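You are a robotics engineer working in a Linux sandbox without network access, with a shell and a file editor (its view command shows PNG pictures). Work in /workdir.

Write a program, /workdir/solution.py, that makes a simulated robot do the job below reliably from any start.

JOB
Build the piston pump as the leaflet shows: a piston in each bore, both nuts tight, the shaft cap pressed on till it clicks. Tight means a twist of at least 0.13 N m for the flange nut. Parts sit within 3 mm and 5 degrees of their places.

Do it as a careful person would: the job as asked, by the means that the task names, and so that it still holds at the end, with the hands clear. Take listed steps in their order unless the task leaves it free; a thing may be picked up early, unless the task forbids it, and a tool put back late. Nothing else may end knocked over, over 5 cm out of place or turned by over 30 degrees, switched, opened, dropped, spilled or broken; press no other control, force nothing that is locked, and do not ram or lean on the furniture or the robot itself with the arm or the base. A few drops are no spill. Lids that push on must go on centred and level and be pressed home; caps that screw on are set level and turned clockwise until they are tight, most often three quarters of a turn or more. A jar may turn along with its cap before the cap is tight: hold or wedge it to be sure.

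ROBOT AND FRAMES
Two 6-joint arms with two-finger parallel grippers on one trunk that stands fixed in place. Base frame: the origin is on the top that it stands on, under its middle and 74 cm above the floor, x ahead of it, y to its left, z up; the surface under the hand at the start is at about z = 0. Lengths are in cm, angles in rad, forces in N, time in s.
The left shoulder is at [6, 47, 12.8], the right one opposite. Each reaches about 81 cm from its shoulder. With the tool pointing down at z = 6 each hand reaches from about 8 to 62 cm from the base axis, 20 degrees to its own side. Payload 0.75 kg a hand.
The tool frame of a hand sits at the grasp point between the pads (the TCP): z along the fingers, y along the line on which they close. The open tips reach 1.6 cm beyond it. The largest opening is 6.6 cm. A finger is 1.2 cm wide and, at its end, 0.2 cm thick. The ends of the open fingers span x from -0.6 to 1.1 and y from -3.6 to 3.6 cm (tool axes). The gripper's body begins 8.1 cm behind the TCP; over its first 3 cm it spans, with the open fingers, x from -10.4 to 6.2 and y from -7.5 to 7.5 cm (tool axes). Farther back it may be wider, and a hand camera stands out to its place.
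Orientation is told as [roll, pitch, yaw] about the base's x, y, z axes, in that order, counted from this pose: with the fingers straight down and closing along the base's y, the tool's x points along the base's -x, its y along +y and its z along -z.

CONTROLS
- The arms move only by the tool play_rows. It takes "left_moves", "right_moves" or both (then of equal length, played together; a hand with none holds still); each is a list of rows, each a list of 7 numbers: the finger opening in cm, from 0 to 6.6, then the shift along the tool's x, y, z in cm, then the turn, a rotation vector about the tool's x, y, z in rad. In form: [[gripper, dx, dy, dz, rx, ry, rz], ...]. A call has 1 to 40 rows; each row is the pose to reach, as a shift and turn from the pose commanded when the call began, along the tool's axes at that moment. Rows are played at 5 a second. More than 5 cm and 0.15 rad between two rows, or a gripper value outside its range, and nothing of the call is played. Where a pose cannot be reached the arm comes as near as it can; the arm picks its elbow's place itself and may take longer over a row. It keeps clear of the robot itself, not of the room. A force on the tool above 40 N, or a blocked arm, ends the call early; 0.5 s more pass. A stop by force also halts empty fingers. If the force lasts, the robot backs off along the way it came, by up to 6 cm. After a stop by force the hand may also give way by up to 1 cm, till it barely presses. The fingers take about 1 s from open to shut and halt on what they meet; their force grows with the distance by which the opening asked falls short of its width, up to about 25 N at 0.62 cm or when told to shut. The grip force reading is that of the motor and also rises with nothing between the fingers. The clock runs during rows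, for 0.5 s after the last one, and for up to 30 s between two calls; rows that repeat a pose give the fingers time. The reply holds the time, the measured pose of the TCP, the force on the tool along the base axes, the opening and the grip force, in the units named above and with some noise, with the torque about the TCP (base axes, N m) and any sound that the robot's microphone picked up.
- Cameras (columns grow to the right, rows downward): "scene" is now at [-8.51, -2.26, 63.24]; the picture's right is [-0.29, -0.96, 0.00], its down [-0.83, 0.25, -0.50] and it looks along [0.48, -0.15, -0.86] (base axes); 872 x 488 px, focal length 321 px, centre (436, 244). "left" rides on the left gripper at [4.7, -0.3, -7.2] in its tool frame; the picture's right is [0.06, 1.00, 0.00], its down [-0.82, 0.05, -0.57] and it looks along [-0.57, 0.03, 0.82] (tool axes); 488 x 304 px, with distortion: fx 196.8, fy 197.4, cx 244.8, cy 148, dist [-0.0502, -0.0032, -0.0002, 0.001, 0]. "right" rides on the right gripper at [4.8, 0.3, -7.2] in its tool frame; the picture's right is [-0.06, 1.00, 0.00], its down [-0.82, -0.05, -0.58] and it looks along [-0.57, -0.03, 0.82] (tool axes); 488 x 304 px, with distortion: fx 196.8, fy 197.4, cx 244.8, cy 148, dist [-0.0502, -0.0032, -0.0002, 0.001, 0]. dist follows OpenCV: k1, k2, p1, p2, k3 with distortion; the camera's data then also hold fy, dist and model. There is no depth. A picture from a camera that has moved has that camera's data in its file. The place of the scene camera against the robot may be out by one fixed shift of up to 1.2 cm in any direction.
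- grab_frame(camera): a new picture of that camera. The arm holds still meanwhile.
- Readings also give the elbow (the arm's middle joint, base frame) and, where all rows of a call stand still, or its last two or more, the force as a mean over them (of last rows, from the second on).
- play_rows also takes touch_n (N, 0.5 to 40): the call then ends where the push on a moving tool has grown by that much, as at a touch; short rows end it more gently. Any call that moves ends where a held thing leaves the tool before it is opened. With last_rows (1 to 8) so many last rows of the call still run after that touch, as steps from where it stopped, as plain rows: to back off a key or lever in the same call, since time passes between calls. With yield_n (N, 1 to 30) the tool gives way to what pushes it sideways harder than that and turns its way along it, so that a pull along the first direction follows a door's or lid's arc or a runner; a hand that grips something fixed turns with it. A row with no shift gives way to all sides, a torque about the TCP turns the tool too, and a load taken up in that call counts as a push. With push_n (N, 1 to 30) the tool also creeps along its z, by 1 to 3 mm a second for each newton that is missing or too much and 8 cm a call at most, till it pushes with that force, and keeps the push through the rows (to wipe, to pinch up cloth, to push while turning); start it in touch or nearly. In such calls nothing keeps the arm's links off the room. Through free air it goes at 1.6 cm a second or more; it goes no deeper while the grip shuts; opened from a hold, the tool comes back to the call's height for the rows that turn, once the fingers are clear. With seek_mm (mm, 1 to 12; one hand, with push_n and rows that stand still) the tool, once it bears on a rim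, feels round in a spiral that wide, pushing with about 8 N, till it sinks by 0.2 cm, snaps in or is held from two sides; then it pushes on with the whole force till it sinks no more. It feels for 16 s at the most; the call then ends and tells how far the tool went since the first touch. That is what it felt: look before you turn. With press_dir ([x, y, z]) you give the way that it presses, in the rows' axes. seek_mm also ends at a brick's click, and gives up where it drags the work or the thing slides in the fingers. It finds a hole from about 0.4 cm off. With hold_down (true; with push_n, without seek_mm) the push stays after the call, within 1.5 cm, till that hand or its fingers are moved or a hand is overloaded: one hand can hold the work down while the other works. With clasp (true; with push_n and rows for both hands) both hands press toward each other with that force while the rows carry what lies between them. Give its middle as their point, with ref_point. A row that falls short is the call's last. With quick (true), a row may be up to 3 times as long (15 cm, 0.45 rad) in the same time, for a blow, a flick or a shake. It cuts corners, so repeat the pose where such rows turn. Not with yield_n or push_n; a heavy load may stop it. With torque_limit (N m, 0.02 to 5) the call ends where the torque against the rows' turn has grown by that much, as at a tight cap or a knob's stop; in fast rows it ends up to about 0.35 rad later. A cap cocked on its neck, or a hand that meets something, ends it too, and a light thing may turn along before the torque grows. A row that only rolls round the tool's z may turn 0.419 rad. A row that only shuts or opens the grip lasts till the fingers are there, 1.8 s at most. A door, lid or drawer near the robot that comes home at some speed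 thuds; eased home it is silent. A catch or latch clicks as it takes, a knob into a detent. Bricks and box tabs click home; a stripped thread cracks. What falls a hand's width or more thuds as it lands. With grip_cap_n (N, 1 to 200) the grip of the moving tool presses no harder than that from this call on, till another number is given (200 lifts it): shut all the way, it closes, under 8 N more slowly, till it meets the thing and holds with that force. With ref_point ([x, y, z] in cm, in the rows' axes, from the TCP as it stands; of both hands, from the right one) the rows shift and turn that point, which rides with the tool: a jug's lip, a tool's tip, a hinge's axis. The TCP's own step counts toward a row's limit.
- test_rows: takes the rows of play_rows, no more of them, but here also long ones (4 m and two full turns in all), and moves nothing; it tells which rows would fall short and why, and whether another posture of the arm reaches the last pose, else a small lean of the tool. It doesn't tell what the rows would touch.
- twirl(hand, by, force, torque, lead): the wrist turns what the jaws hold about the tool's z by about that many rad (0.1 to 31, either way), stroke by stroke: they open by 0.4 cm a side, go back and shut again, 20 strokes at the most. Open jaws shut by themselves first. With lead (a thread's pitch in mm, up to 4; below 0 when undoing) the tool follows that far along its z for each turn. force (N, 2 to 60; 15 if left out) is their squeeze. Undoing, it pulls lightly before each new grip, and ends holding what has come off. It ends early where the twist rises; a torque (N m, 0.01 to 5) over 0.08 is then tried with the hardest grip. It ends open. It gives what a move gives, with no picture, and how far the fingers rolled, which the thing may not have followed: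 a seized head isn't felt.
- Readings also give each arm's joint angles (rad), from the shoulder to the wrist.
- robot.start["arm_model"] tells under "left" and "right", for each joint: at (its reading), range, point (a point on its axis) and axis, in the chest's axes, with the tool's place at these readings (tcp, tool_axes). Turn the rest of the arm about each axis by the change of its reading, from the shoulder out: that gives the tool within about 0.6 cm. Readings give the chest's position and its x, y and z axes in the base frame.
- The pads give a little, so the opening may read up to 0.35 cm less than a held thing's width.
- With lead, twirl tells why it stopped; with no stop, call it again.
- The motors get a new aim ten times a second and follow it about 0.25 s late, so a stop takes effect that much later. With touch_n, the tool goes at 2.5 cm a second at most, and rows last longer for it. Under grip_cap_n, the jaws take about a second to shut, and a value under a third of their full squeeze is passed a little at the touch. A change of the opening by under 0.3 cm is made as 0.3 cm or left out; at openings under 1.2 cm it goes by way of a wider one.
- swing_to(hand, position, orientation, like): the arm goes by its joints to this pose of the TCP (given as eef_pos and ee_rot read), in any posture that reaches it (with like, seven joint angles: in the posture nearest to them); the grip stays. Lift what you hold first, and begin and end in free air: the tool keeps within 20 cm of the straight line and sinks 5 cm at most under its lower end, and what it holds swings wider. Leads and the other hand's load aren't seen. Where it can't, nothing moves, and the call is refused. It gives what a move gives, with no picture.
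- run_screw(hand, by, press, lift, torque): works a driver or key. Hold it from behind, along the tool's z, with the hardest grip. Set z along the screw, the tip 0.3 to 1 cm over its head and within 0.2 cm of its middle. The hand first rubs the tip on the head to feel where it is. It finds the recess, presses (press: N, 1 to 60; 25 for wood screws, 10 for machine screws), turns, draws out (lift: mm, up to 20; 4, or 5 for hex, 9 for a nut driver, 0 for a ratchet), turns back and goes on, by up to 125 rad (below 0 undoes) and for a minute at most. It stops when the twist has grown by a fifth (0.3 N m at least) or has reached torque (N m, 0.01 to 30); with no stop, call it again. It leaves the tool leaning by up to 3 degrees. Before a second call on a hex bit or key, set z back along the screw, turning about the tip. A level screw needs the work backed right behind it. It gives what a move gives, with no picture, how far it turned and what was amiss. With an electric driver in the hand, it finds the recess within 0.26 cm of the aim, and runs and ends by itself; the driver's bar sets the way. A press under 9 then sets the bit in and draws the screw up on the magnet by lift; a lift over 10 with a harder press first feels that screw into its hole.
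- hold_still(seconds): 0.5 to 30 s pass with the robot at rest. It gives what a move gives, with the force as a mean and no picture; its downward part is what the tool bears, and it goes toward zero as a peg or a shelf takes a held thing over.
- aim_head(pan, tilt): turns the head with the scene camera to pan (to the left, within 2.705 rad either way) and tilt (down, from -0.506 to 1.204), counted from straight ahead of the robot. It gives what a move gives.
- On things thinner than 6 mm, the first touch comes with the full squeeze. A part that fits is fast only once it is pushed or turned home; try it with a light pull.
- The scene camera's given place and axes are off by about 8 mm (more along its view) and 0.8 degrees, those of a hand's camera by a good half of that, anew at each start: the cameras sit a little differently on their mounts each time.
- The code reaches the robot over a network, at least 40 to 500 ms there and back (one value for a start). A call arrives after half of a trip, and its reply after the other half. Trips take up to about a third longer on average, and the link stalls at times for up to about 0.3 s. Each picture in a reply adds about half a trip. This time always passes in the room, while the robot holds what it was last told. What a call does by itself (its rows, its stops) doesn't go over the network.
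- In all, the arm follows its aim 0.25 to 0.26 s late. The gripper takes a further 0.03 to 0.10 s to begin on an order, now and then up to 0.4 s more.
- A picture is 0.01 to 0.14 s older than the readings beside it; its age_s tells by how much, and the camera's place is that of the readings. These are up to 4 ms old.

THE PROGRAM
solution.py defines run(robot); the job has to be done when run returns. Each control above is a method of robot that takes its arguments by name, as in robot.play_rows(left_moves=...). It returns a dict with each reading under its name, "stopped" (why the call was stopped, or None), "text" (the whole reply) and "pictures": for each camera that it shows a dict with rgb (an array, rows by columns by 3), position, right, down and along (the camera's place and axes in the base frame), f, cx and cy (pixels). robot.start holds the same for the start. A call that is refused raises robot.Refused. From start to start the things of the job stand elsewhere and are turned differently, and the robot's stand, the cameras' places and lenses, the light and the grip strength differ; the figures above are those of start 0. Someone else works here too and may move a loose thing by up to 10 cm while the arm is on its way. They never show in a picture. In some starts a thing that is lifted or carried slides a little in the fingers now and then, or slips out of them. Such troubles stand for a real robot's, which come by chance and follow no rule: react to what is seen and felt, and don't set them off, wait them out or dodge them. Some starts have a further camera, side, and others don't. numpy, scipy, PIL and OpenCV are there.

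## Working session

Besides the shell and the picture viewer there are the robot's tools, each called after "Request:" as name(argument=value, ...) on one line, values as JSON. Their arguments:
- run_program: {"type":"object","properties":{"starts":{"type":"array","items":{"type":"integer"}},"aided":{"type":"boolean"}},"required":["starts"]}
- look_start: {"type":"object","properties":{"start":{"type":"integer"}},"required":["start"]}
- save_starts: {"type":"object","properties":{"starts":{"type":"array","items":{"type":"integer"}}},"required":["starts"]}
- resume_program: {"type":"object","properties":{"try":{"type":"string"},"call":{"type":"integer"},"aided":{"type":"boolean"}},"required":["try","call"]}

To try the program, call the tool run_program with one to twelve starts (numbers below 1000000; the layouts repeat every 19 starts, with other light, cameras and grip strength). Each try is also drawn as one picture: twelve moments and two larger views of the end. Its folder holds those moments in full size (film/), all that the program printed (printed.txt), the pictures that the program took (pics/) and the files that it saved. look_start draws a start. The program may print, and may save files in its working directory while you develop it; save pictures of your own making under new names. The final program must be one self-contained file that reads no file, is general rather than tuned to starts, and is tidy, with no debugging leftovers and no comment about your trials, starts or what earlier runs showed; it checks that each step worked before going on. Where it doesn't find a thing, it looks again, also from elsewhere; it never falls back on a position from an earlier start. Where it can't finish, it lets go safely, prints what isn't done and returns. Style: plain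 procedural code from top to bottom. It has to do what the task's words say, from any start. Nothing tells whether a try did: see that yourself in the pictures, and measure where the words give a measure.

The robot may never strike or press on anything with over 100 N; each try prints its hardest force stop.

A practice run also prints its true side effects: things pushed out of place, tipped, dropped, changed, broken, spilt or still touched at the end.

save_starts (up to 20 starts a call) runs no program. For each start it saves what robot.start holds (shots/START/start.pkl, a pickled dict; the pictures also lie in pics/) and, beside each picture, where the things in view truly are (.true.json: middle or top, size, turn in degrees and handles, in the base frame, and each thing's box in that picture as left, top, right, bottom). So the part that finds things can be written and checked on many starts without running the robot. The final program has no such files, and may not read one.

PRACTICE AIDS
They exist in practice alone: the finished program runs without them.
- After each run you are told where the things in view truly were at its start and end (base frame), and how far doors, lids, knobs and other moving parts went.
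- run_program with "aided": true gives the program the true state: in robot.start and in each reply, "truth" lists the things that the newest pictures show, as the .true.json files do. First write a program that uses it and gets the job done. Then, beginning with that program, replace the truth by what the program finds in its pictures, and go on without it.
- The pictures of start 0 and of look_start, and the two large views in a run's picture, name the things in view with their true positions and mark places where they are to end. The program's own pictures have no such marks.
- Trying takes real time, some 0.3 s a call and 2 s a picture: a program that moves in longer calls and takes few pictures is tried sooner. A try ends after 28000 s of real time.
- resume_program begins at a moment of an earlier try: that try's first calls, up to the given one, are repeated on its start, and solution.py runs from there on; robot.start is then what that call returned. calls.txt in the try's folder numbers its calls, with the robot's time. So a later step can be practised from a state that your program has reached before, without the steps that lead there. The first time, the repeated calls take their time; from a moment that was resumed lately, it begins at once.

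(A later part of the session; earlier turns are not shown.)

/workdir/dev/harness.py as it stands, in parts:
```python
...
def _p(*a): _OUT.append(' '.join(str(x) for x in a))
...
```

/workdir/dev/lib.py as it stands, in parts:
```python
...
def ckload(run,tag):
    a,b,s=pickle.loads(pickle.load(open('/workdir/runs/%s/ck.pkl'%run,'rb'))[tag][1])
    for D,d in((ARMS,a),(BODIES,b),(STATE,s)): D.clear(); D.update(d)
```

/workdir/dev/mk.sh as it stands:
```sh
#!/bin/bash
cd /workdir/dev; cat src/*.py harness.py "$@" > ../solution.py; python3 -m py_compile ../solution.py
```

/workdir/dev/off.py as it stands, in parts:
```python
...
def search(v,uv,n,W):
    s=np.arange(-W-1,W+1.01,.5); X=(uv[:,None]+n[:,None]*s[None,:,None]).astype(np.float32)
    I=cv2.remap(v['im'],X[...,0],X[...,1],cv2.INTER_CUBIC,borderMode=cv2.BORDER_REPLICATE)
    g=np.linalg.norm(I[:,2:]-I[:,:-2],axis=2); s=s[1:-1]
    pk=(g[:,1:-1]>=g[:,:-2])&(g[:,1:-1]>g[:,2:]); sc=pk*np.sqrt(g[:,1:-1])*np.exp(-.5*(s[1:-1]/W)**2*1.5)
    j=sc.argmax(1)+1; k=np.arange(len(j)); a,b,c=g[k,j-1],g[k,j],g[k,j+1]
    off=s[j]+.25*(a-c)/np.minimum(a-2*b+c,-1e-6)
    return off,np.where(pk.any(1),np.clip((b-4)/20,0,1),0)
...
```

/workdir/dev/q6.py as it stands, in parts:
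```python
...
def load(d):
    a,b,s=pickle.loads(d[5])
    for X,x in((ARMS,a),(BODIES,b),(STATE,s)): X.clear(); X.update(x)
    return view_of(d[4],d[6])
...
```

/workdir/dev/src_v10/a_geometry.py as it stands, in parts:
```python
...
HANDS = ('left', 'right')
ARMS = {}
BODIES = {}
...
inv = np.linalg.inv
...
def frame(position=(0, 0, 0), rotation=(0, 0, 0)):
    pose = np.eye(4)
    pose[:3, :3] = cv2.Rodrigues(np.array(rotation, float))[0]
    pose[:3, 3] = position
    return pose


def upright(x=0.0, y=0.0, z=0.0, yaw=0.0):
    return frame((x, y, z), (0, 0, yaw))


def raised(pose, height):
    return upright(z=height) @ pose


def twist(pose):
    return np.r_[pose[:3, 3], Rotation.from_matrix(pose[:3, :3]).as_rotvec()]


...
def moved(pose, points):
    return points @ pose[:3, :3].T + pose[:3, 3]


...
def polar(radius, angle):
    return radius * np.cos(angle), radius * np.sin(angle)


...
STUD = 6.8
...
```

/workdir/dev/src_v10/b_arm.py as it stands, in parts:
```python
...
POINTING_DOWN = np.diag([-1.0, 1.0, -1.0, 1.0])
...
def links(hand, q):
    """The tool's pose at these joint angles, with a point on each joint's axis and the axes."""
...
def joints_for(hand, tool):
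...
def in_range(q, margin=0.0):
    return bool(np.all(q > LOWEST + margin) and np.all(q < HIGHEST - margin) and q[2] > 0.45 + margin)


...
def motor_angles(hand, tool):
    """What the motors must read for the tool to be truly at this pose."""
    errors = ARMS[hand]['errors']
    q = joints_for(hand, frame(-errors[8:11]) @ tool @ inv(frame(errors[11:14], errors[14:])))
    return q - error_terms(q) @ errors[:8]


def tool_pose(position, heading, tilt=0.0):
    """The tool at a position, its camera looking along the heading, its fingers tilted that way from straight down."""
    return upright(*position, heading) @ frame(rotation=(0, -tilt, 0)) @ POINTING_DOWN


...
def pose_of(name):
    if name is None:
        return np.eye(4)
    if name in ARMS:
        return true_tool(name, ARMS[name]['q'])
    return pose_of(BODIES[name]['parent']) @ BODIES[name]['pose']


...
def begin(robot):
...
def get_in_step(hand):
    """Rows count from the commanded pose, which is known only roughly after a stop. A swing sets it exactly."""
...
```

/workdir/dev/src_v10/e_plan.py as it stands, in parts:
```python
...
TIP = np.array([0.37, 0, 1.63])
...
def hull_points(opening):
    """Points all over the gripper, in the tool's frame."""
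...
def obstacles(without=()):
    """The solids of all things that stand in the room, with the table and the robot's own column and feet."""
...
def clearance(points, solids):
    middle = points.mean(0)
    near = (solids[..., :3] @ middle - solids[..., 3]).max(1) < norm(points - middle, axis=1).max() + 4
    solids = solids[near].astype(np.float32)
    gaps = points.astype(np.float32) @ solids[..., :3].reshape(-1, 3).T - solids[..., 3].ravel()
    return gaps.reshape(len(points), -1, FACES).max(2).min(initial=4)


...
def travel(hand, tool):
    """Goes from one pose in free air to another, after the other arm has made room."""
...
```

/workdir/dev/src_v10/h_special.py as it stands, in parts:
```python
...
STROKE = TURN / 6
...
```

```bash
cd /workdir/dev; cat > p23.py <<'E'
def main(robot):
    import re
    begin(robot); hand='right'; out=[]
    travel(hand, tool_pose(ARMS[hand]['shoulder']*(1,1,0)+(22,18,18),0.7))
    get_in_step(hand)
    back=inv(links(hand,ARMS[hand]['command'])[0]); sh=ARMS[hand]['shoulder']*(1,1,0)
    for bearing,z in ((0.05,2),(0.7,2),(1.4,2),(0.7,8.5)):
      for tilt in (-0.6,-0.3,0,0.3):
        res=[]
        for spin in (0,0.3,0.6,0.9,1.5,2.1,2.7):
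            P=lambda r,z=z:tool_pose(sh+(*polar(r,bearing),z),bearing+spin,tilt)
            q=joints_for(hand,P(28))
            if not in_range(q,0.03): res.append('  -  '); continue
            mid=links(hand,(q+ARMS[hand]['command'])/2)[0]
            rep=robot.test_rows(right_moves=[[2.8,*twist(back@p).tolist()] for p in (mid,P(28),P(6))])
            t=rep['text']; m=re.search(r'row (\d): ([^;]*); short by ([\d.]+) cm and ([\d.]+)',t)
            res.append('%4.1f%s'%(6+float(m[3]),('B' if 'body' in m[2] else 'j') if m[1]=='3' else '?') if m else ' ok  ')
            out.append((bearing,z,tilt,spin,t))
        _p(bearing,z,'%5.2f'%tilt,' '.join(res))
    _pk.dump(out,open('keep.pkl','wb'))
E
./mk.sh p23.py
```

```text
(no output)
```

Request:
run_program(starts=[1])

```text
start 1: the program ran to its end; ended at 14 s after 115 calls; force stops 0; side effects: none; picture: runs/063_start1/film.png
truly, at the start (base frame, cm): valve plate middle [44.5, 35.6, 2.7], turned -88.0 degrees; cylinder barrel middle [15.8, -10.8, 2.5], turned -86.0 degrees; guide collar middle [26.6, -25.2, 1.9], turned -125.0 degrees; retainer plate middle [44.8, 27.1, 2.6], turned -88.0 degrees; drive shaft middle [20.3, -34.3, 6.6], turned -125.0 degrees; thrust plate middle [45.1, 18.6, 2.7], turned -88.0 degrees; shaft bearing middle [23.3, -29.6, 1.8], turned -125.0 degrees; pump housing middle [46.8, -22.3, 4.9], turned -81.0 degrees; plate holder middle [44.8, 27.1, 1.4], turned -88.0 degrees; shaft holder middle [21.6, -28.5, 2.0], turned -125.0 degrees; piston holder middle [10.9, 21.6, 1.5], turned -78.0 degrees; leaflet middle [63.9, 14.2, 13.3], turned -90.0 degrees
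truly, at the end (base frame, cm): valve plate middle [44.5, 35.6, 2.7], turned -88.0 degrees; cylinder barrel middle [15.8, -10.8, 2.5], turned -86.0 degrees; guide collar middle [26.6, -25.2, 1.9], turned -125.0 degrees; retainer plate middle [44.8, 27.1, 2.6], turned -88.0 degrees; piston middle [7.7, 27.0, 3.6], turned -78.0 degrees; piston middle [8.5, 23.1, 3.6], turned -78.0 degrees; piston middle [9.3, 19.2, 3.6], turned -78.0 degrees; piston middle [10.2, 15.3, 3.6], turned -78.0 degrees; drive shaft middle [20.3, -34.3, 6.6], turned -125.0 degrees; thrust plate middle [45.1, 18.6, 2.7], turned -88.0 degrees; shaft bearing middle [23.3, -29.6, 1.8], turned -125.0 degrees; pump housing middle [46.8, -22.3, 4.9], turned -81.0 degrees; flange nut middle [22.6, -22.5, 1.9], turned -125.0 degrees; flange nut middle [19.8, -26.6, 1.9], turned -125.0 degrees; shaft cap middle [16.7, -30.6, 2.2], turned -125.0 degrees; shaft holder middle [21.6, -28.5, 2.0], turned -125.0 degrees
115 END OK
```

```bash
cd /workdir/dev; cat ../runs/063_start1/trace.txt; python3 - <<'E'
import pickle
out=pickle.load(open('../runs/063_start1/keep.pkl','rb'))
for o in out[7:21:2]: print(o)
E
```

```text
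  travel 2 right [ 28. -29.  18.] miss [0.09 0.02 0.05] t 3.2
0.05 2 -0.60 11.6B 12.8B 14.1B 15.5B 17.6B 20.7B 26.2B
0.05 2 -0.30 12.1B 13.5B 15.4B 16.6B 18.0B 19.2B 23.5B
0.05 2  0.00 13.8B 15.2B 16.8B 17.6B 17.3B 17.2B 16.1B
0.05 2  0.30 19.4B 19.4B 18.7B 19.0B 18.7B 16.8B 14.2B
0.7 2 -0.60 11.7B 12.4B 13.7B 15.2B 17.6B 21.5B 24.8B
0.7 2 -0.30 12.1B 12.9B 14.4B 16.4B 17.9B 19.0B 22.7B
0.7 2  0.00 13.6B 14.9B 16.4B 18.0B 17.8B 18.6B 15.6B
0.7 2  0.30 20.0B 19.9B 18.6B 19.4B 17.9B 17.3B 14.0B
1.4 2 -0.60 11.4B 12.6B 13.8B 15.2B 17.8B 20.7B  8.6?
1.4 2 -0.30 11.8B 13.2B 14.9B 16.2B 18.0B 18.6B  7.8?
1.4 2  0.00 13.4B 14.9B 16.3B 17.2B 16.7B 16.7B  7.5?
1.4 2  0.30 19.1B 18.4B 18.0B 18.7B 16.9B 16.1B  7.3?
0.7 8.5 -0.60 12.9B 13.7B 14.8B 15.5B 15.9B 15.9B 18.3B
0.7 8.5 -0.30 12.6B 13.5B 14.4B 15.2B 15.8B 15.6B 13.9B
0.7 8.5  0.00 12.2B 13.1B 14.5B 15.5B 15.9B 15.8B 13.4B
0.7 8.5  0.30 12.2B 13.2B 14.4B 15.5B 16.1B 15.6B 13.6B
!! END OK
== checkpoint end call 115 t 4.0 cpu 1
(0.05, 2, -0.3, 0, "right hand would fall short: row 3 (row 3: the arm would meet the robot's body; short by 6.1 cm and 0.0 rad; no clear posture reaches the last pose from here)")
(0.05, 2, -0.3, 0.6, "right hand would fall short: row 3 (row 3: the arm would meet the robot's body; short by 9.4 cm and 0.0 rad; no clear posture reaches the last pose from here)")
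(0.05, 2, -0.3, 1.5, "right hand would fall short: row 3 (row 3: the arm would meet the robot's body; short by 12.0 cm and 0.0 rad; no clear posture reaches the last pose from here)")
(0.05, 2, -0.3, 2.7, "right hand would fall short: row 3 (row 3: the arm would meet the robot's body; short by 17.5 cm and 0.0 rad; no clear posture reaches the last pose from here)")
(0.05, 2, 0, 0.3, "right hand would fall short: row 3 (row 3: the arm would meet the robot's body; short by 9.2 cm and 0.0 rad; no clear posture reaches the last pose from here)")
(0.05, 2, 0, 0.9, "right hand would fall short: row 3 (row 3: the arm would meet the robot's body; short by 11.6 cm and 0.0 rad; no clear posture reaches the last pose from here)")
(0.05, 2, 0, 2.1, "right hand would fall short: row 3 (row 3: the arm would meet the robot's body; short by 11.2 cm and 0.0 rad; no clear posture reaches the last pose from here)")
```

```bash
cd /workdir/dev; cat > g7.py <<'E'
from lib import *
import re
out=pickle.load(open('../runs/063_start1/keep.pkl','rb'))
D={}
for b,z,t,s,x in out:
    m=re.search(r'row (\d): ([^;]*); short by ([\d.]+) cm',x)
    if m and m[1]=='3' and 'body' in m[2]: D[z,t,s]=max(D.get((z,t,s),0),6+float(m[3]))
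keys=list(D); y=np.array([D[k] for k in keys])
H=hull_points(2.8)
def rmin(H,R,top):
    res=[]
    for z,t,s in keys:
        p=moved(tool_pose((0,0,z),s,t),H)
        r=0
        for RR,tt in zip(R,top):
            ok=(p[:,2]<tt)&(np.abs(p[:,1])<RR)
            if ok.any(): r=max(r,(np.sqrt(RR**2-p[ok,1]**2)-p[ok,0]).max())
        res.append(r)
    return np.array(res)
best=[]
for nm,HH in (('all',H),('nocam',H[H[:,0]<5]),('nomotor',H[H[:,0]>-5]),('neither',H[(H[:,0]>-5)&(H[:,0]<5)])):
  for R1 in np.arange(9,14,0.5):
    for t1 in (5,7,9,11,13,15,17):
      for R2 in np.arange(6,R1+.1,0.5):
        for t2 in (17,20,24,40):
            e=rmin(HH,(R1,R2),(t1,t2))-y
            w=np.array([k[2]<2.5 for k in keys])
            best.append((np.mean(np.where(e<0,4*e**2,0.5*np.minimum(e,3)**2)[w]),nm,R1,t1,R2,t2))
  best.sort(); print([b for b in best if b[1]==nm][:3])
_,nm,R1,t1,R2,t2=best[0]
HH={'all':H,'nocam':H[H[:,0]<5],'nomotor':H[H[:,0]>-5],'neither':H[(H[:,0]>-5)&(H[:,0]<5)]}[nm]
print((rmin(HH,(R1,R2),(t1,t2))-y).reshape(-1,7).round(1)); print(y.reshape(-1,7))
E
time python3 g7.py
```

```text
[(np.float64(1.0057253847212644), 'all', np.float64(13.0), 9, np.float64(6.0), 17), (np.float64(1.0057253847212644), 'all', np.float64(13.0), 9, np.float64(6.0), 20), (np.float64(1.0057253847212644), 'all', np.float64(13.0), 9, np.float64(6.0), 24)]
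[(np.float64(1.0832837160767672), 'nocam', np.float64(13.0), 9, np.float64(6.5), 17), (np.float64(1.0853054961686481), 'nocam', np.float64(13.0), 9, np.float64(6.5), 20), (np.float64(1.0853054961686481), 'nocam', np.float64(13.0), 9, np.float64(6.5), 24)]
[(np.float64(1.0057253847212644), 'nomotor', np.float64(13.0), 9, np.float64(6.0), 17), (np.float64(1.0057253847212644), 'nomotor', np.float64(13.0), 9, np.float64(6.0), 20), (np.float64(1.0057253847212644), 'nomotor', np.float64(13.0), 9, np.float64(6.0), 24)]
[(np.float64(1.0832837160767672), 'neither', np.float64(13.0), 9, np.float64(6.5), 17), (np.float64(1.0853054961686481), 'neither', np.float64(13.0), 9, np.float64(6.5), 20), (np.float64(1.0853054961686481), 'neither', np.float64(13.0), 9, np.float64(6.5), 24)]
[[ 2.9  2.2  1.2 -0.   1.3  1.3  2.5]
 [ 2.1  1.2  0.2  0.3  0.8  2.9  2.2]
 [ 1.6  1.1  1.   0.8  0.6  0.3  0.9]
 [ 1.3  1.6  2.5  2.7  1.3  0.1  1. ]
 [ 1.7  1.3  0.5 -0.1 -0.4  0.1  1.5]
 [ 1.6  1.2  0.8  0.3 -0.4 -0.2  4.1]
 [ 1.9  1.6  0.8  0.1 -0.5 -0.4  1.2]
 [ 2.9  1.9  1.3  0.6 -0.4 -0.2  0.9]]
[[11.7 12.8 14.1 15.5 17.8 21.5 26.2]
 [12.1 13.5 15.4 16.6 18.  19.2 23.5]
 [13.8 15.2 16.8 18.  17.8 18.6 16.1]
 [20.  19.9 18.7 19.4 18.7 17.3 14.2]
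 [12.9 13.7 14.8 15.5 15.9 15.9 18.3]
 [12.6 13.5 14.4 15.2 15.8 15.6 13.9]
 [12.2 13.1 14.5 15.5 15.9 15.8 13.4]
 [12.2 13.2 14.4 15.5 16.1 15.6 13.6]]
real	1m30.294s
user	0m39.306s
sys	0m0.064s
```

```bash
cd /workdir/dev; for r in 38 40 41 42 45 47 48 49 50 51; do echo == $r; grep -E "TIGHT|^  nut|^PUT nut|rests nut" ../runs/061_start$r/trace.txt | sed -E 's/ +/ /g' | cut -c1-70 | awk '{printf "%s | ", $0} END {print ""}' | sed -E 's/\[[^]]* ([-0-9.]+) [-0-9.]+ [-0-9.]+ ([-0-9.]+) ?\]/z\1/g' | cut -c1-600; done; grep -n "STEP 14" ../runs/061_start41/trace.txt
```

```text
== 38
PUT nut 1 base z5.2 |  rests nut 1 z0.9 |  nut z6.18 |  nut z5.79 |  TIGHT False |  nut z5.81 |  nut z5.41 |  TIGHT True | PUT nut 2 base z5.2 |  rests nut 2 z1. |  nut z6.25 |  nut z5.61 |  TIGHT False |  nut z5.68 |  nut z5.45 |  TIGHT False |  nut z5.5 |  nut z5.31 |  TIGHT True | 
== 40
PUT nut 1 base z5.2 |  rests nut 1 z0.9 |  nut z6.24 |  nut z5.34 |  TIGHT True | PUT nut 2 base z5.2 |  rests nut 2 z0.9 |  nut z6.23 |  nut z5.29 |  TIGHT True | 
== 41
PUT nut 1 base z5.2 |  rests nut 1 z0.9 |  nut z6.21 |  nut z5.28 |  TIGHT True | PUT nut 2 base z5.2 |  rests nut 2 z0.94 |  nut z6.23 |  nut z5.29 |  TIGHT True | 
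== 42
PUT nut 1 base z5.2 |  rests nut 1 z0.9 |  nut z6.18 |  nut z5.76 |  TIGHT False |  nut z5.81 |  nut z5.41 |  TIGHT True | PUT nut 2 base z5.2 |  rests nut 2 z1.04 |  nut z6.29 |  nut z5.73 |  TIGHT False |  nut z5.7 |  nut z5.35 |  TIGHT True | 
== 45
PUT nut 1 base z5.2 |  rests nut 1 z0.9 |  nut z6.18 |  nut z5.99 |  TIGHT False |  nut z6.04 |  nut z5.51 |  TIGHT False |  nut z5.52 |  nut z5.36 |  TIGHT True | PUT nut 2 base z5.2 |  rests nut 2 z0.95 |  nut z6.24 |  nut z5.31 |  TIGHT True | 
== 47
PUT nut 1 base z5.2 |  rests nut 1 z0.9 |  nut z6.2 |  nut z5.34 |  TIGHT True | PUT nut 2 base z5.2 |  rests nut 2 z0.98 |  nut z6.27 |  nut z5.92 |  TIGHT False |  nut z5.91 |  nut z5.37 |  TIGHT True | 
== 48
PUT nut 1 base z5.2 |  rests nut 1 z0.9 |  nut z6.17 |  nut z6.27 |  TIGHT False |  nut z6.33 |  nut z5.5 |  TIGHT True | PUT nut 2 None z0. |  rests nut 2 z0.02 | PUT nut 2 base z5.2 |  rests nut 2 z0.9 |  nut z6.17 |  nut z5.87 |  TIGHT False |  nut z5.9 |  nut z5.46 |  TIGHT False |  nut z5.48 |  nut z5.22 |  TIGHT True | 
== 49
PUT nut 1 base z5.2 |  rests nut 1 z0.9 |  nut z6.19 |  nut z5.35 |  TIGHT False |  nut z5.37 |  nut z5.24 |  TIGHT True | PUT nut 2 base z5.2 | PUT nut 2 base z5.2 |  rests nut 2 z0.9 |  nut z6.2 |  nut z5.99 |  TIGHT False |  nut z6.08 |  nut z5.96 |  TIGHT False |  nut z5.99 |  nut z5.82 |  TIGHT False |  nut z5.97 |  nut z5.64 |  TIGHT False |  nut z5.77 |  nut z5.81 |  nut z5.42 |  TIGHT False | 
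== 50
PUT nut 1 base z5.2 |  rests nut 1 z0.9 |  nut z6.19 |  nut z5.3 |  TIGHT True | PUT nut 2 base z5.2 |  rests nut 2 z0.93 |  nut z6.19 |  nut z5.72 |  TIGHT False |  nut z5.76 |  nut z5.34 |  TIGHT True | 
== 51
PUT nut 1 base z5.2 |  rests nut 1 z0.9 |  nut z6.23 |  nut z5.38 |  TIGHT True | PUT nut 2 base z5.2 |  rests nut 2 z1.03 |  nut z6.26 |  nut z5.67 |  TIGHT False |  nut z5.67 |  nut z5.33 |  TIGHT True | 
1425:STEP 14 nuts
```

```bash
cd /workdir/dev; awk '/STEP 14/{f=1} f' ../runs/061_start41/trace.txt | grep -v "fit " | sed -E 's/ +/ /g' | cut -c1-130 | sed -n 18,85p
```

```text
 travel 536 right [ 22.27 -38.55 8.88] miss [ 0.01 -0.03 -0.03] t 1030.5
 look 537 right
!! FOUND nut 1 None [ 21.74 -35.83 1.16 0.01 0. 0.97]
TAKE nut 1 right tilt 0.15 [ 21.74 -35.83 1.16]
 travel 538 right [ 21.92 -35.74 14.17] miss [-0.08 0.07 -0.03] t 1035.2
 look 539 right
 dive 540 [ 0.9 -0.5 1.2] rot [ 5. -3. 1.] n 1 trim [ 1. -5. 8. 3. -8. -1.]
 look 541 right
 dive 542 [-1. -1.1 0.7] rot [-3. -0. -1.] n 2 trim [ 7. -2. 6. -1. -9. 7.]
 dive 543 [ 0.5 -0.6 0.5] rot [-3. 2. -3.] n 3 trim [ 9. -1. 7. -2. -9. 11.]
 grip 544 0 -> width 1.61 force 32.8
 slide 545 [ 22. -35.8 7.34]
 look 546 right
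 hold True [-0.51 0.01 -2.19 0.03 0.1 0.52]
PUT nut 1 base [ 6.8 0. 5.2 -0. -0. -2.69]
 travel 547 right [ 29.31 -11.27 12.27] miss [ 0.06 -0.13 -0.25] t 1051.7
 look 548 right
 hold True [-0.5 0. -2.19 0.03 0.09 0.52]
 dive 549 [ 0.6 -0.1 1.1] rot [-5. 1. -6.] n 1 trim [ 2. 2. 0. -3. 1. 9.]
 look 550 right
 hold True [-0.5 -0. -2.18 0.02 0.09 0.52]
 dive 551 [ 0.5 -0. 0.4] rot [ 2. -1. 9.] n 2 trim [ 1. 1. 3. -3. -1. 4.]
 dive 552 [ 0.7 -0. -0.5] rot [ 5. -2. 0.] n 2 trim [ 1. 1. 3. -3. -1. 4.]
 lower 553 [ 29.29 -11.22 8.45] lag [0.4 0.4 1. ] [4.1, 5.8, 3.3]
 lower 554 [ 29.29 -11.23 8.44] lag [0.7 0.5 3.5] [-1.7, -0.4, 14.6]
 lower 555 [ 29.29 -11.23 8.44] lag [0.7 0.5 6.1] [-1.0, -0.6, 17.3]
 lower 556 [ 29.29 -11.23 8.43] lag [0.7 0.5 7.9] [-0.9, -2.4, 20.2]
 pushed 556 left 0.08 [0.6 0.3 0.8]
 look 557 right
 hold True [-0.46 0. -2.2 0.01 0.05 0.51]
 grip 558 2.8 -> width 2.81 force 0.0
 slide 559 [ 29.19 -11.32 11.98]
 rests nut 1 [ 0. -0. 0.9 0. -0. 0. ]
 travel 560 right [ 29.29 -11.67 12.16] miss [0.01 0.18 0.06] t 1070.5
 look 561 right
 nut [ 6.78 -0. 6.21 -0.04 0.02 -2.71]
 dive 562 [ 1.1 -0.8 1.2] rot [ 2. -0. -2.] n 1 trim [ 1. -3. 9. 1. -8. 3.]
 dive 563 [-0.8 -1. 0.1] rot [-2. 2. -0.] n 2 trim [ 3. -1. 6. 1. -6. 4.]
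 dive 564 [0.2 1. 0.3] rot [-1. -1. 1.] n 3 trim [ 2. -1. 7. 0. -7. 3.]
 grip 565 0 -> width 1.61 force 32.8
 S 566 [ 29.28 -11.64 8.3 ] q6 -0.548 [ 0 -17 2 5 -10 -6] 0.02 [0.7, -1.8, 3.3] 1.61 1079.9
 S 567 [ 29.29 -11.63 8.28] q6 -0.124 [ -1 -18 3 6 -10 4] 0.02 [0.2, 0.4, 6.1] 1.61 1081.2
 S 569 [ 29.34 -11.57 8.24] q6 -0.133 [ 0 -16 0 3 -2 13] -0.01 [2.2, 3.2, 2.1] 1.61 1085.8
 S 571 [ 29.32 -11.61 8.2 ] q6 -0.135 [ 0 -18 2 3 -4 16] 0.02 [1.3, 4.3, 1.5] 1.61 1090.5
 S 573 [ 29.29 -11.62 8.16] q6 -0.133 [ 1 -17 0 1 -1 13] 0.03 [1.8, 4.4, 2.7] 1.61 1095.1
 S 575 [ 29.27 -11.66 8.12] q6 -0.137 [ 1 -17 -1 0 0 17] 0.02 [2.2, 4.2, 1.1] 1.61 1099.6
 S 577 [ 29.27 -11.67 8.11] q6 -0.128 [ 0 -16 -1 1 0 8] -0.02 [-0.9, -1.2, 1.4] 1.61 1104.6
 S 579 [ 29.28 -11.65 8.09] q6 -0.138 [ 0 -16 -1 0 0 17] 0.02 [2.2, 4.3, 0.6] 1.61 1108.7
 S 581 [ 29.27 -11.67 8.07] q6 -0.131 [ -1 -16 -1 3 0 10] 0.08 [0.5, 0.7, 0.4] 1.61 1113.7
 S 583 [ 29.24 -11.72 8.04] q6 -0.133 [ 0 -16 -1 1 -2 12] 0.03 [-1.5, 0.0, -0.3] 1.61 1117.8
 S 585 [ 29.23 -11.72 8.03] q6 -0.131 [ -2 -15 -3 3 -2 10] 0.01 [-1.4, 0.2, -0.3] 1.61 1122.4
 S 587 [ 29.25 -11.71 8.02] q6 -0.138 [ -1 -13 -4 3 0 17] 0.04 [-1.6, -0.1, 0.2] 1.61 1126.5
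 S 589 [ 29.26 -11.68 8. ] q6 -0.136 [ -2 -13 -3 3 -1 14] 0.02 [0.3, 1.5, 0.3] 1.61 1130.7
 S 591 [ 29.29 -11.7 7.99] q6 -0.124 [ -1 -12 -4 4 -1 2] 0.03 [-0.2, 0.6, -0.8] 1.61 1135.2
 S 593 [ 29.3 -11.69 7.95] q6 -0.133 [ -1 -12 -5 3 1 11] 0.09 [-0.2, 2.4, 2.0] 1.61 1139.7
 S 595 [ 29.3 -11.7 7.94] q6 -0.127 [ -1 -12 -3 4 -2 6] 0.01 [-3.3, -3.2, -0.2] 1.61 1144.3
 S 597 [ 29.29 -11.65 7.93] q6 -0.136 [ -1 -11 -3 2 0 15] 0.0 [-2.0, -2.1, -1.0] 1.61 1148.9
 S 599 [ 29.3 -11.63 7.89] q6 -0.134 [ -1 -12 -2 3 -1 13] 0.03 [2.3, 2.2, 1.0] 1.61 1153.0
 S 601 [ 29.26 -11.66 7.85] q6 -0.128 [ -2 -12 -1 3 -3 6] 0.03 [-0.2, 0.0, 0.2] 1.61 1157.7
 S 603 [ 29.25 -11.7 7.79] q6 -0.133 [ -2 -11 -3 3 -2 11] 0.02 [-0.2, 2.7, 0.6] 1.61 1161.8
 S 605 [ 29.23 -11.76 7.73] q6 -0.129 [ -3 -10 -6 6 -1 7] 0.03 [-0.3, 1.1, 6.1] 1.61 1166.0
 S 607 [ 29.25 -11.68 7.74] q6 -0.136 [ -1 -10 -6 0 0 14] 0.05 [-1.9, -2.2, -0.9] 1.61 1171.0
 S 609 [ 29.24 -11.69 7.73] q6 -0.138 [-2 -9 -6 2 0 16] -0.03 [-0.8, -1.5, 0.0] 1.61 1175.2
 S 611 [ 29.25 -11.73 7.71] q6 -0.136 [-1 -9 -6 1 -2 12] 0.0 [-2.5, -1.8, -0.1] 1.61 1179.4
 S 613 [ 29.25 -11.72 7.68] q6 -0.132 [-1 -9 -7 1 -2 9] 0.02 [-1.1, 0.1, 2.2] 1.61 1184.2
 S 615 [ 29.24 -11.76 7.64] q6 -0.137 [-1 -8 -8 1 -4 13] -0.05 [-2.5, -3.2, -0.1] 1.61 1188.5
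 S 617 [ 29.26 -11.71 7.61] q6 -0.135 [-1 -9 -7 1 -4 12] -0.01 [-3.6, -3.9, 0.4] 1.61 1193.1
 S 619 [ 29.28 -11.68 7.6 ] q6 -0.134 [-2 -9 -6 1 -4 11] 0.02 [-2.0, -1.9, 1.5] 1.61 1198.7
```

```bash
cd /workdir/dev; grep "^==\|!!" ../runs/061_start44/trace.txt | tail -12 | cut -c1-200; cat > g8.py <<'E'
from lib import *
ckload('061_start44','fail')
print(twist(pose_of('base')), [(n,BODIES[n]['parent'],pose_of(n)[:3,3]) for n in ('nut 1','nut 2','cap')])
for side in (1,-1):
  name='nut 1'; solids,points=obstacles([name]),hull_points(2.6)
  print('side',side,moved(pose_of('base'),np.array([side*STUD,0,0])))
  for hand in HANDS:
    res=[]
    for away in (-0.08,-0.04,0,0.04,0.08,0.16,0.3):
      for aside in np.arange(-0.24,0.25,0.04):
        for h in (-0.3,-0.15,0,0.15,0.3):
          first=upright(side*STUD,0,0.4,np.pi*(side>0))@frame(rotation=(aside,-away,0))@upright(yaw=h)@POINTING_DOWN@frame(-TIP*(0,0,1),(0,0,-STROKE/2))
          tools=[raised(pose_of('base')@first,z)@upright(yaw=a) for z in (5.2,6.2+2.3) for a in (0,STROKE)]
          qs=[motor_angles(hand,t) for t in tools]
          if all(in_range(q,0.06) for q in qs):
            res.append((round(float(min(clearance(moved(t,points[points[:,2]<0.7]),solids) for t in tools)),2),round(float(max(abs(t[2,1]) for t in tools)),2),away,round(float(aside),2),h,round(float(qs[-1][2]),2)))
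    res=[r for r in res if r[0]>-0.1]; res.sort(key=lambda r:r[1]-0.1*r[0]); print(hand,len(res),*res[:8],sep='\n  ')
E
python3 g8.py
```

```text
== checkpoint s6 call 334 t 645.8 cpu 53
== checkpoint s7 call 368 t 705.2 cpu 57
== checkpoint s8 call 407 t 780.4 cpu 61
== checkpoint s9 call 446 t 851.1 cpu 65
== checkpoint s10 call 505 t 983.0 cpu 78
== checkpoint s11 call 536 t 1037.7 cpu 81
== checkpoint s12 call 603 t 1197.7 cpu 101
== checkpoint s13 call 656 t 1320.9 cpu 122
!! FAIL nuts Stuck('the nut 1 is out of reach') [('fit_nuts', 2101), ('fit_nut', 2083), ('tighten', 2062), ('easiest', 1110)]
== checkpoint fail call 697 t 1409.6 cpu 138
!! END OK
== checkpoint end call 698 t 1415.3 cpu 138
[ 46.172 -10.662   0.031   0.001   0.003   1.56 ] [('nut 1', 'base', array([46.259, -3.853,  6.12 ])), ('nut 2', 'shaft rack', array([67.441, 19.14 ,  1.135])), ('cap', 'shaft rack', array([66.496, 24.053,  1.131]))]
side 1 [46.244 -3.862  0.02 ]
left
  10
  (0.6, 0.25, 0.3, 0.2, 0.3, 0.58)
  (0.57, 0.29, 0.3, 0.2, 0.15, 0.57)
  (0.55, 0.29, 0.3, 0.24, 0.3, 0.66)
  (0.54, 0.31, 0.3, 0.2, 0, 0.57)
  (0.52, 0.32, 0.3, 0.24, 0.15, 0.66)
  (0.55, 0.34, 0.3, 0.2, -0.15, 0.57)
  (0.53, 0.35, 0.3, 0.2, -0.3, 0.57)
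  (0.51, 0.35, 0.3, 0.24, 0, 0.66)
right
  2
  (0.17, 0.18, 0, 0.2, 0.15, 0.61)
  (-0.01, 0.18, -0.04, 0.2, 0.15, 0.7)
side -1 [ 46.1   -17.461   0.042]
left
  0
right
  240
  (0.5, 0.04, 0.08, 0.0, 0, 1.26)
  (0.09, 0.0, 0, 0.0, 0, 1.19)
  (0.29, 0.02, 0.04, 0.0, 0, 1.23)
  (0.84, 0.08, 0.16, 0.0, 0, 1.32)
  (0.01, 0.02, 0.04, 0.0, 0.15, 1.23)
  (0.05, 0.03, 0, -0.04, 0, 1.23)
  (0.01, 0.03, 0.04, 0.0, -0.15, 1.23)
  (0.21, 0.05, 0.04, -0.04, 0, 1.27)
```

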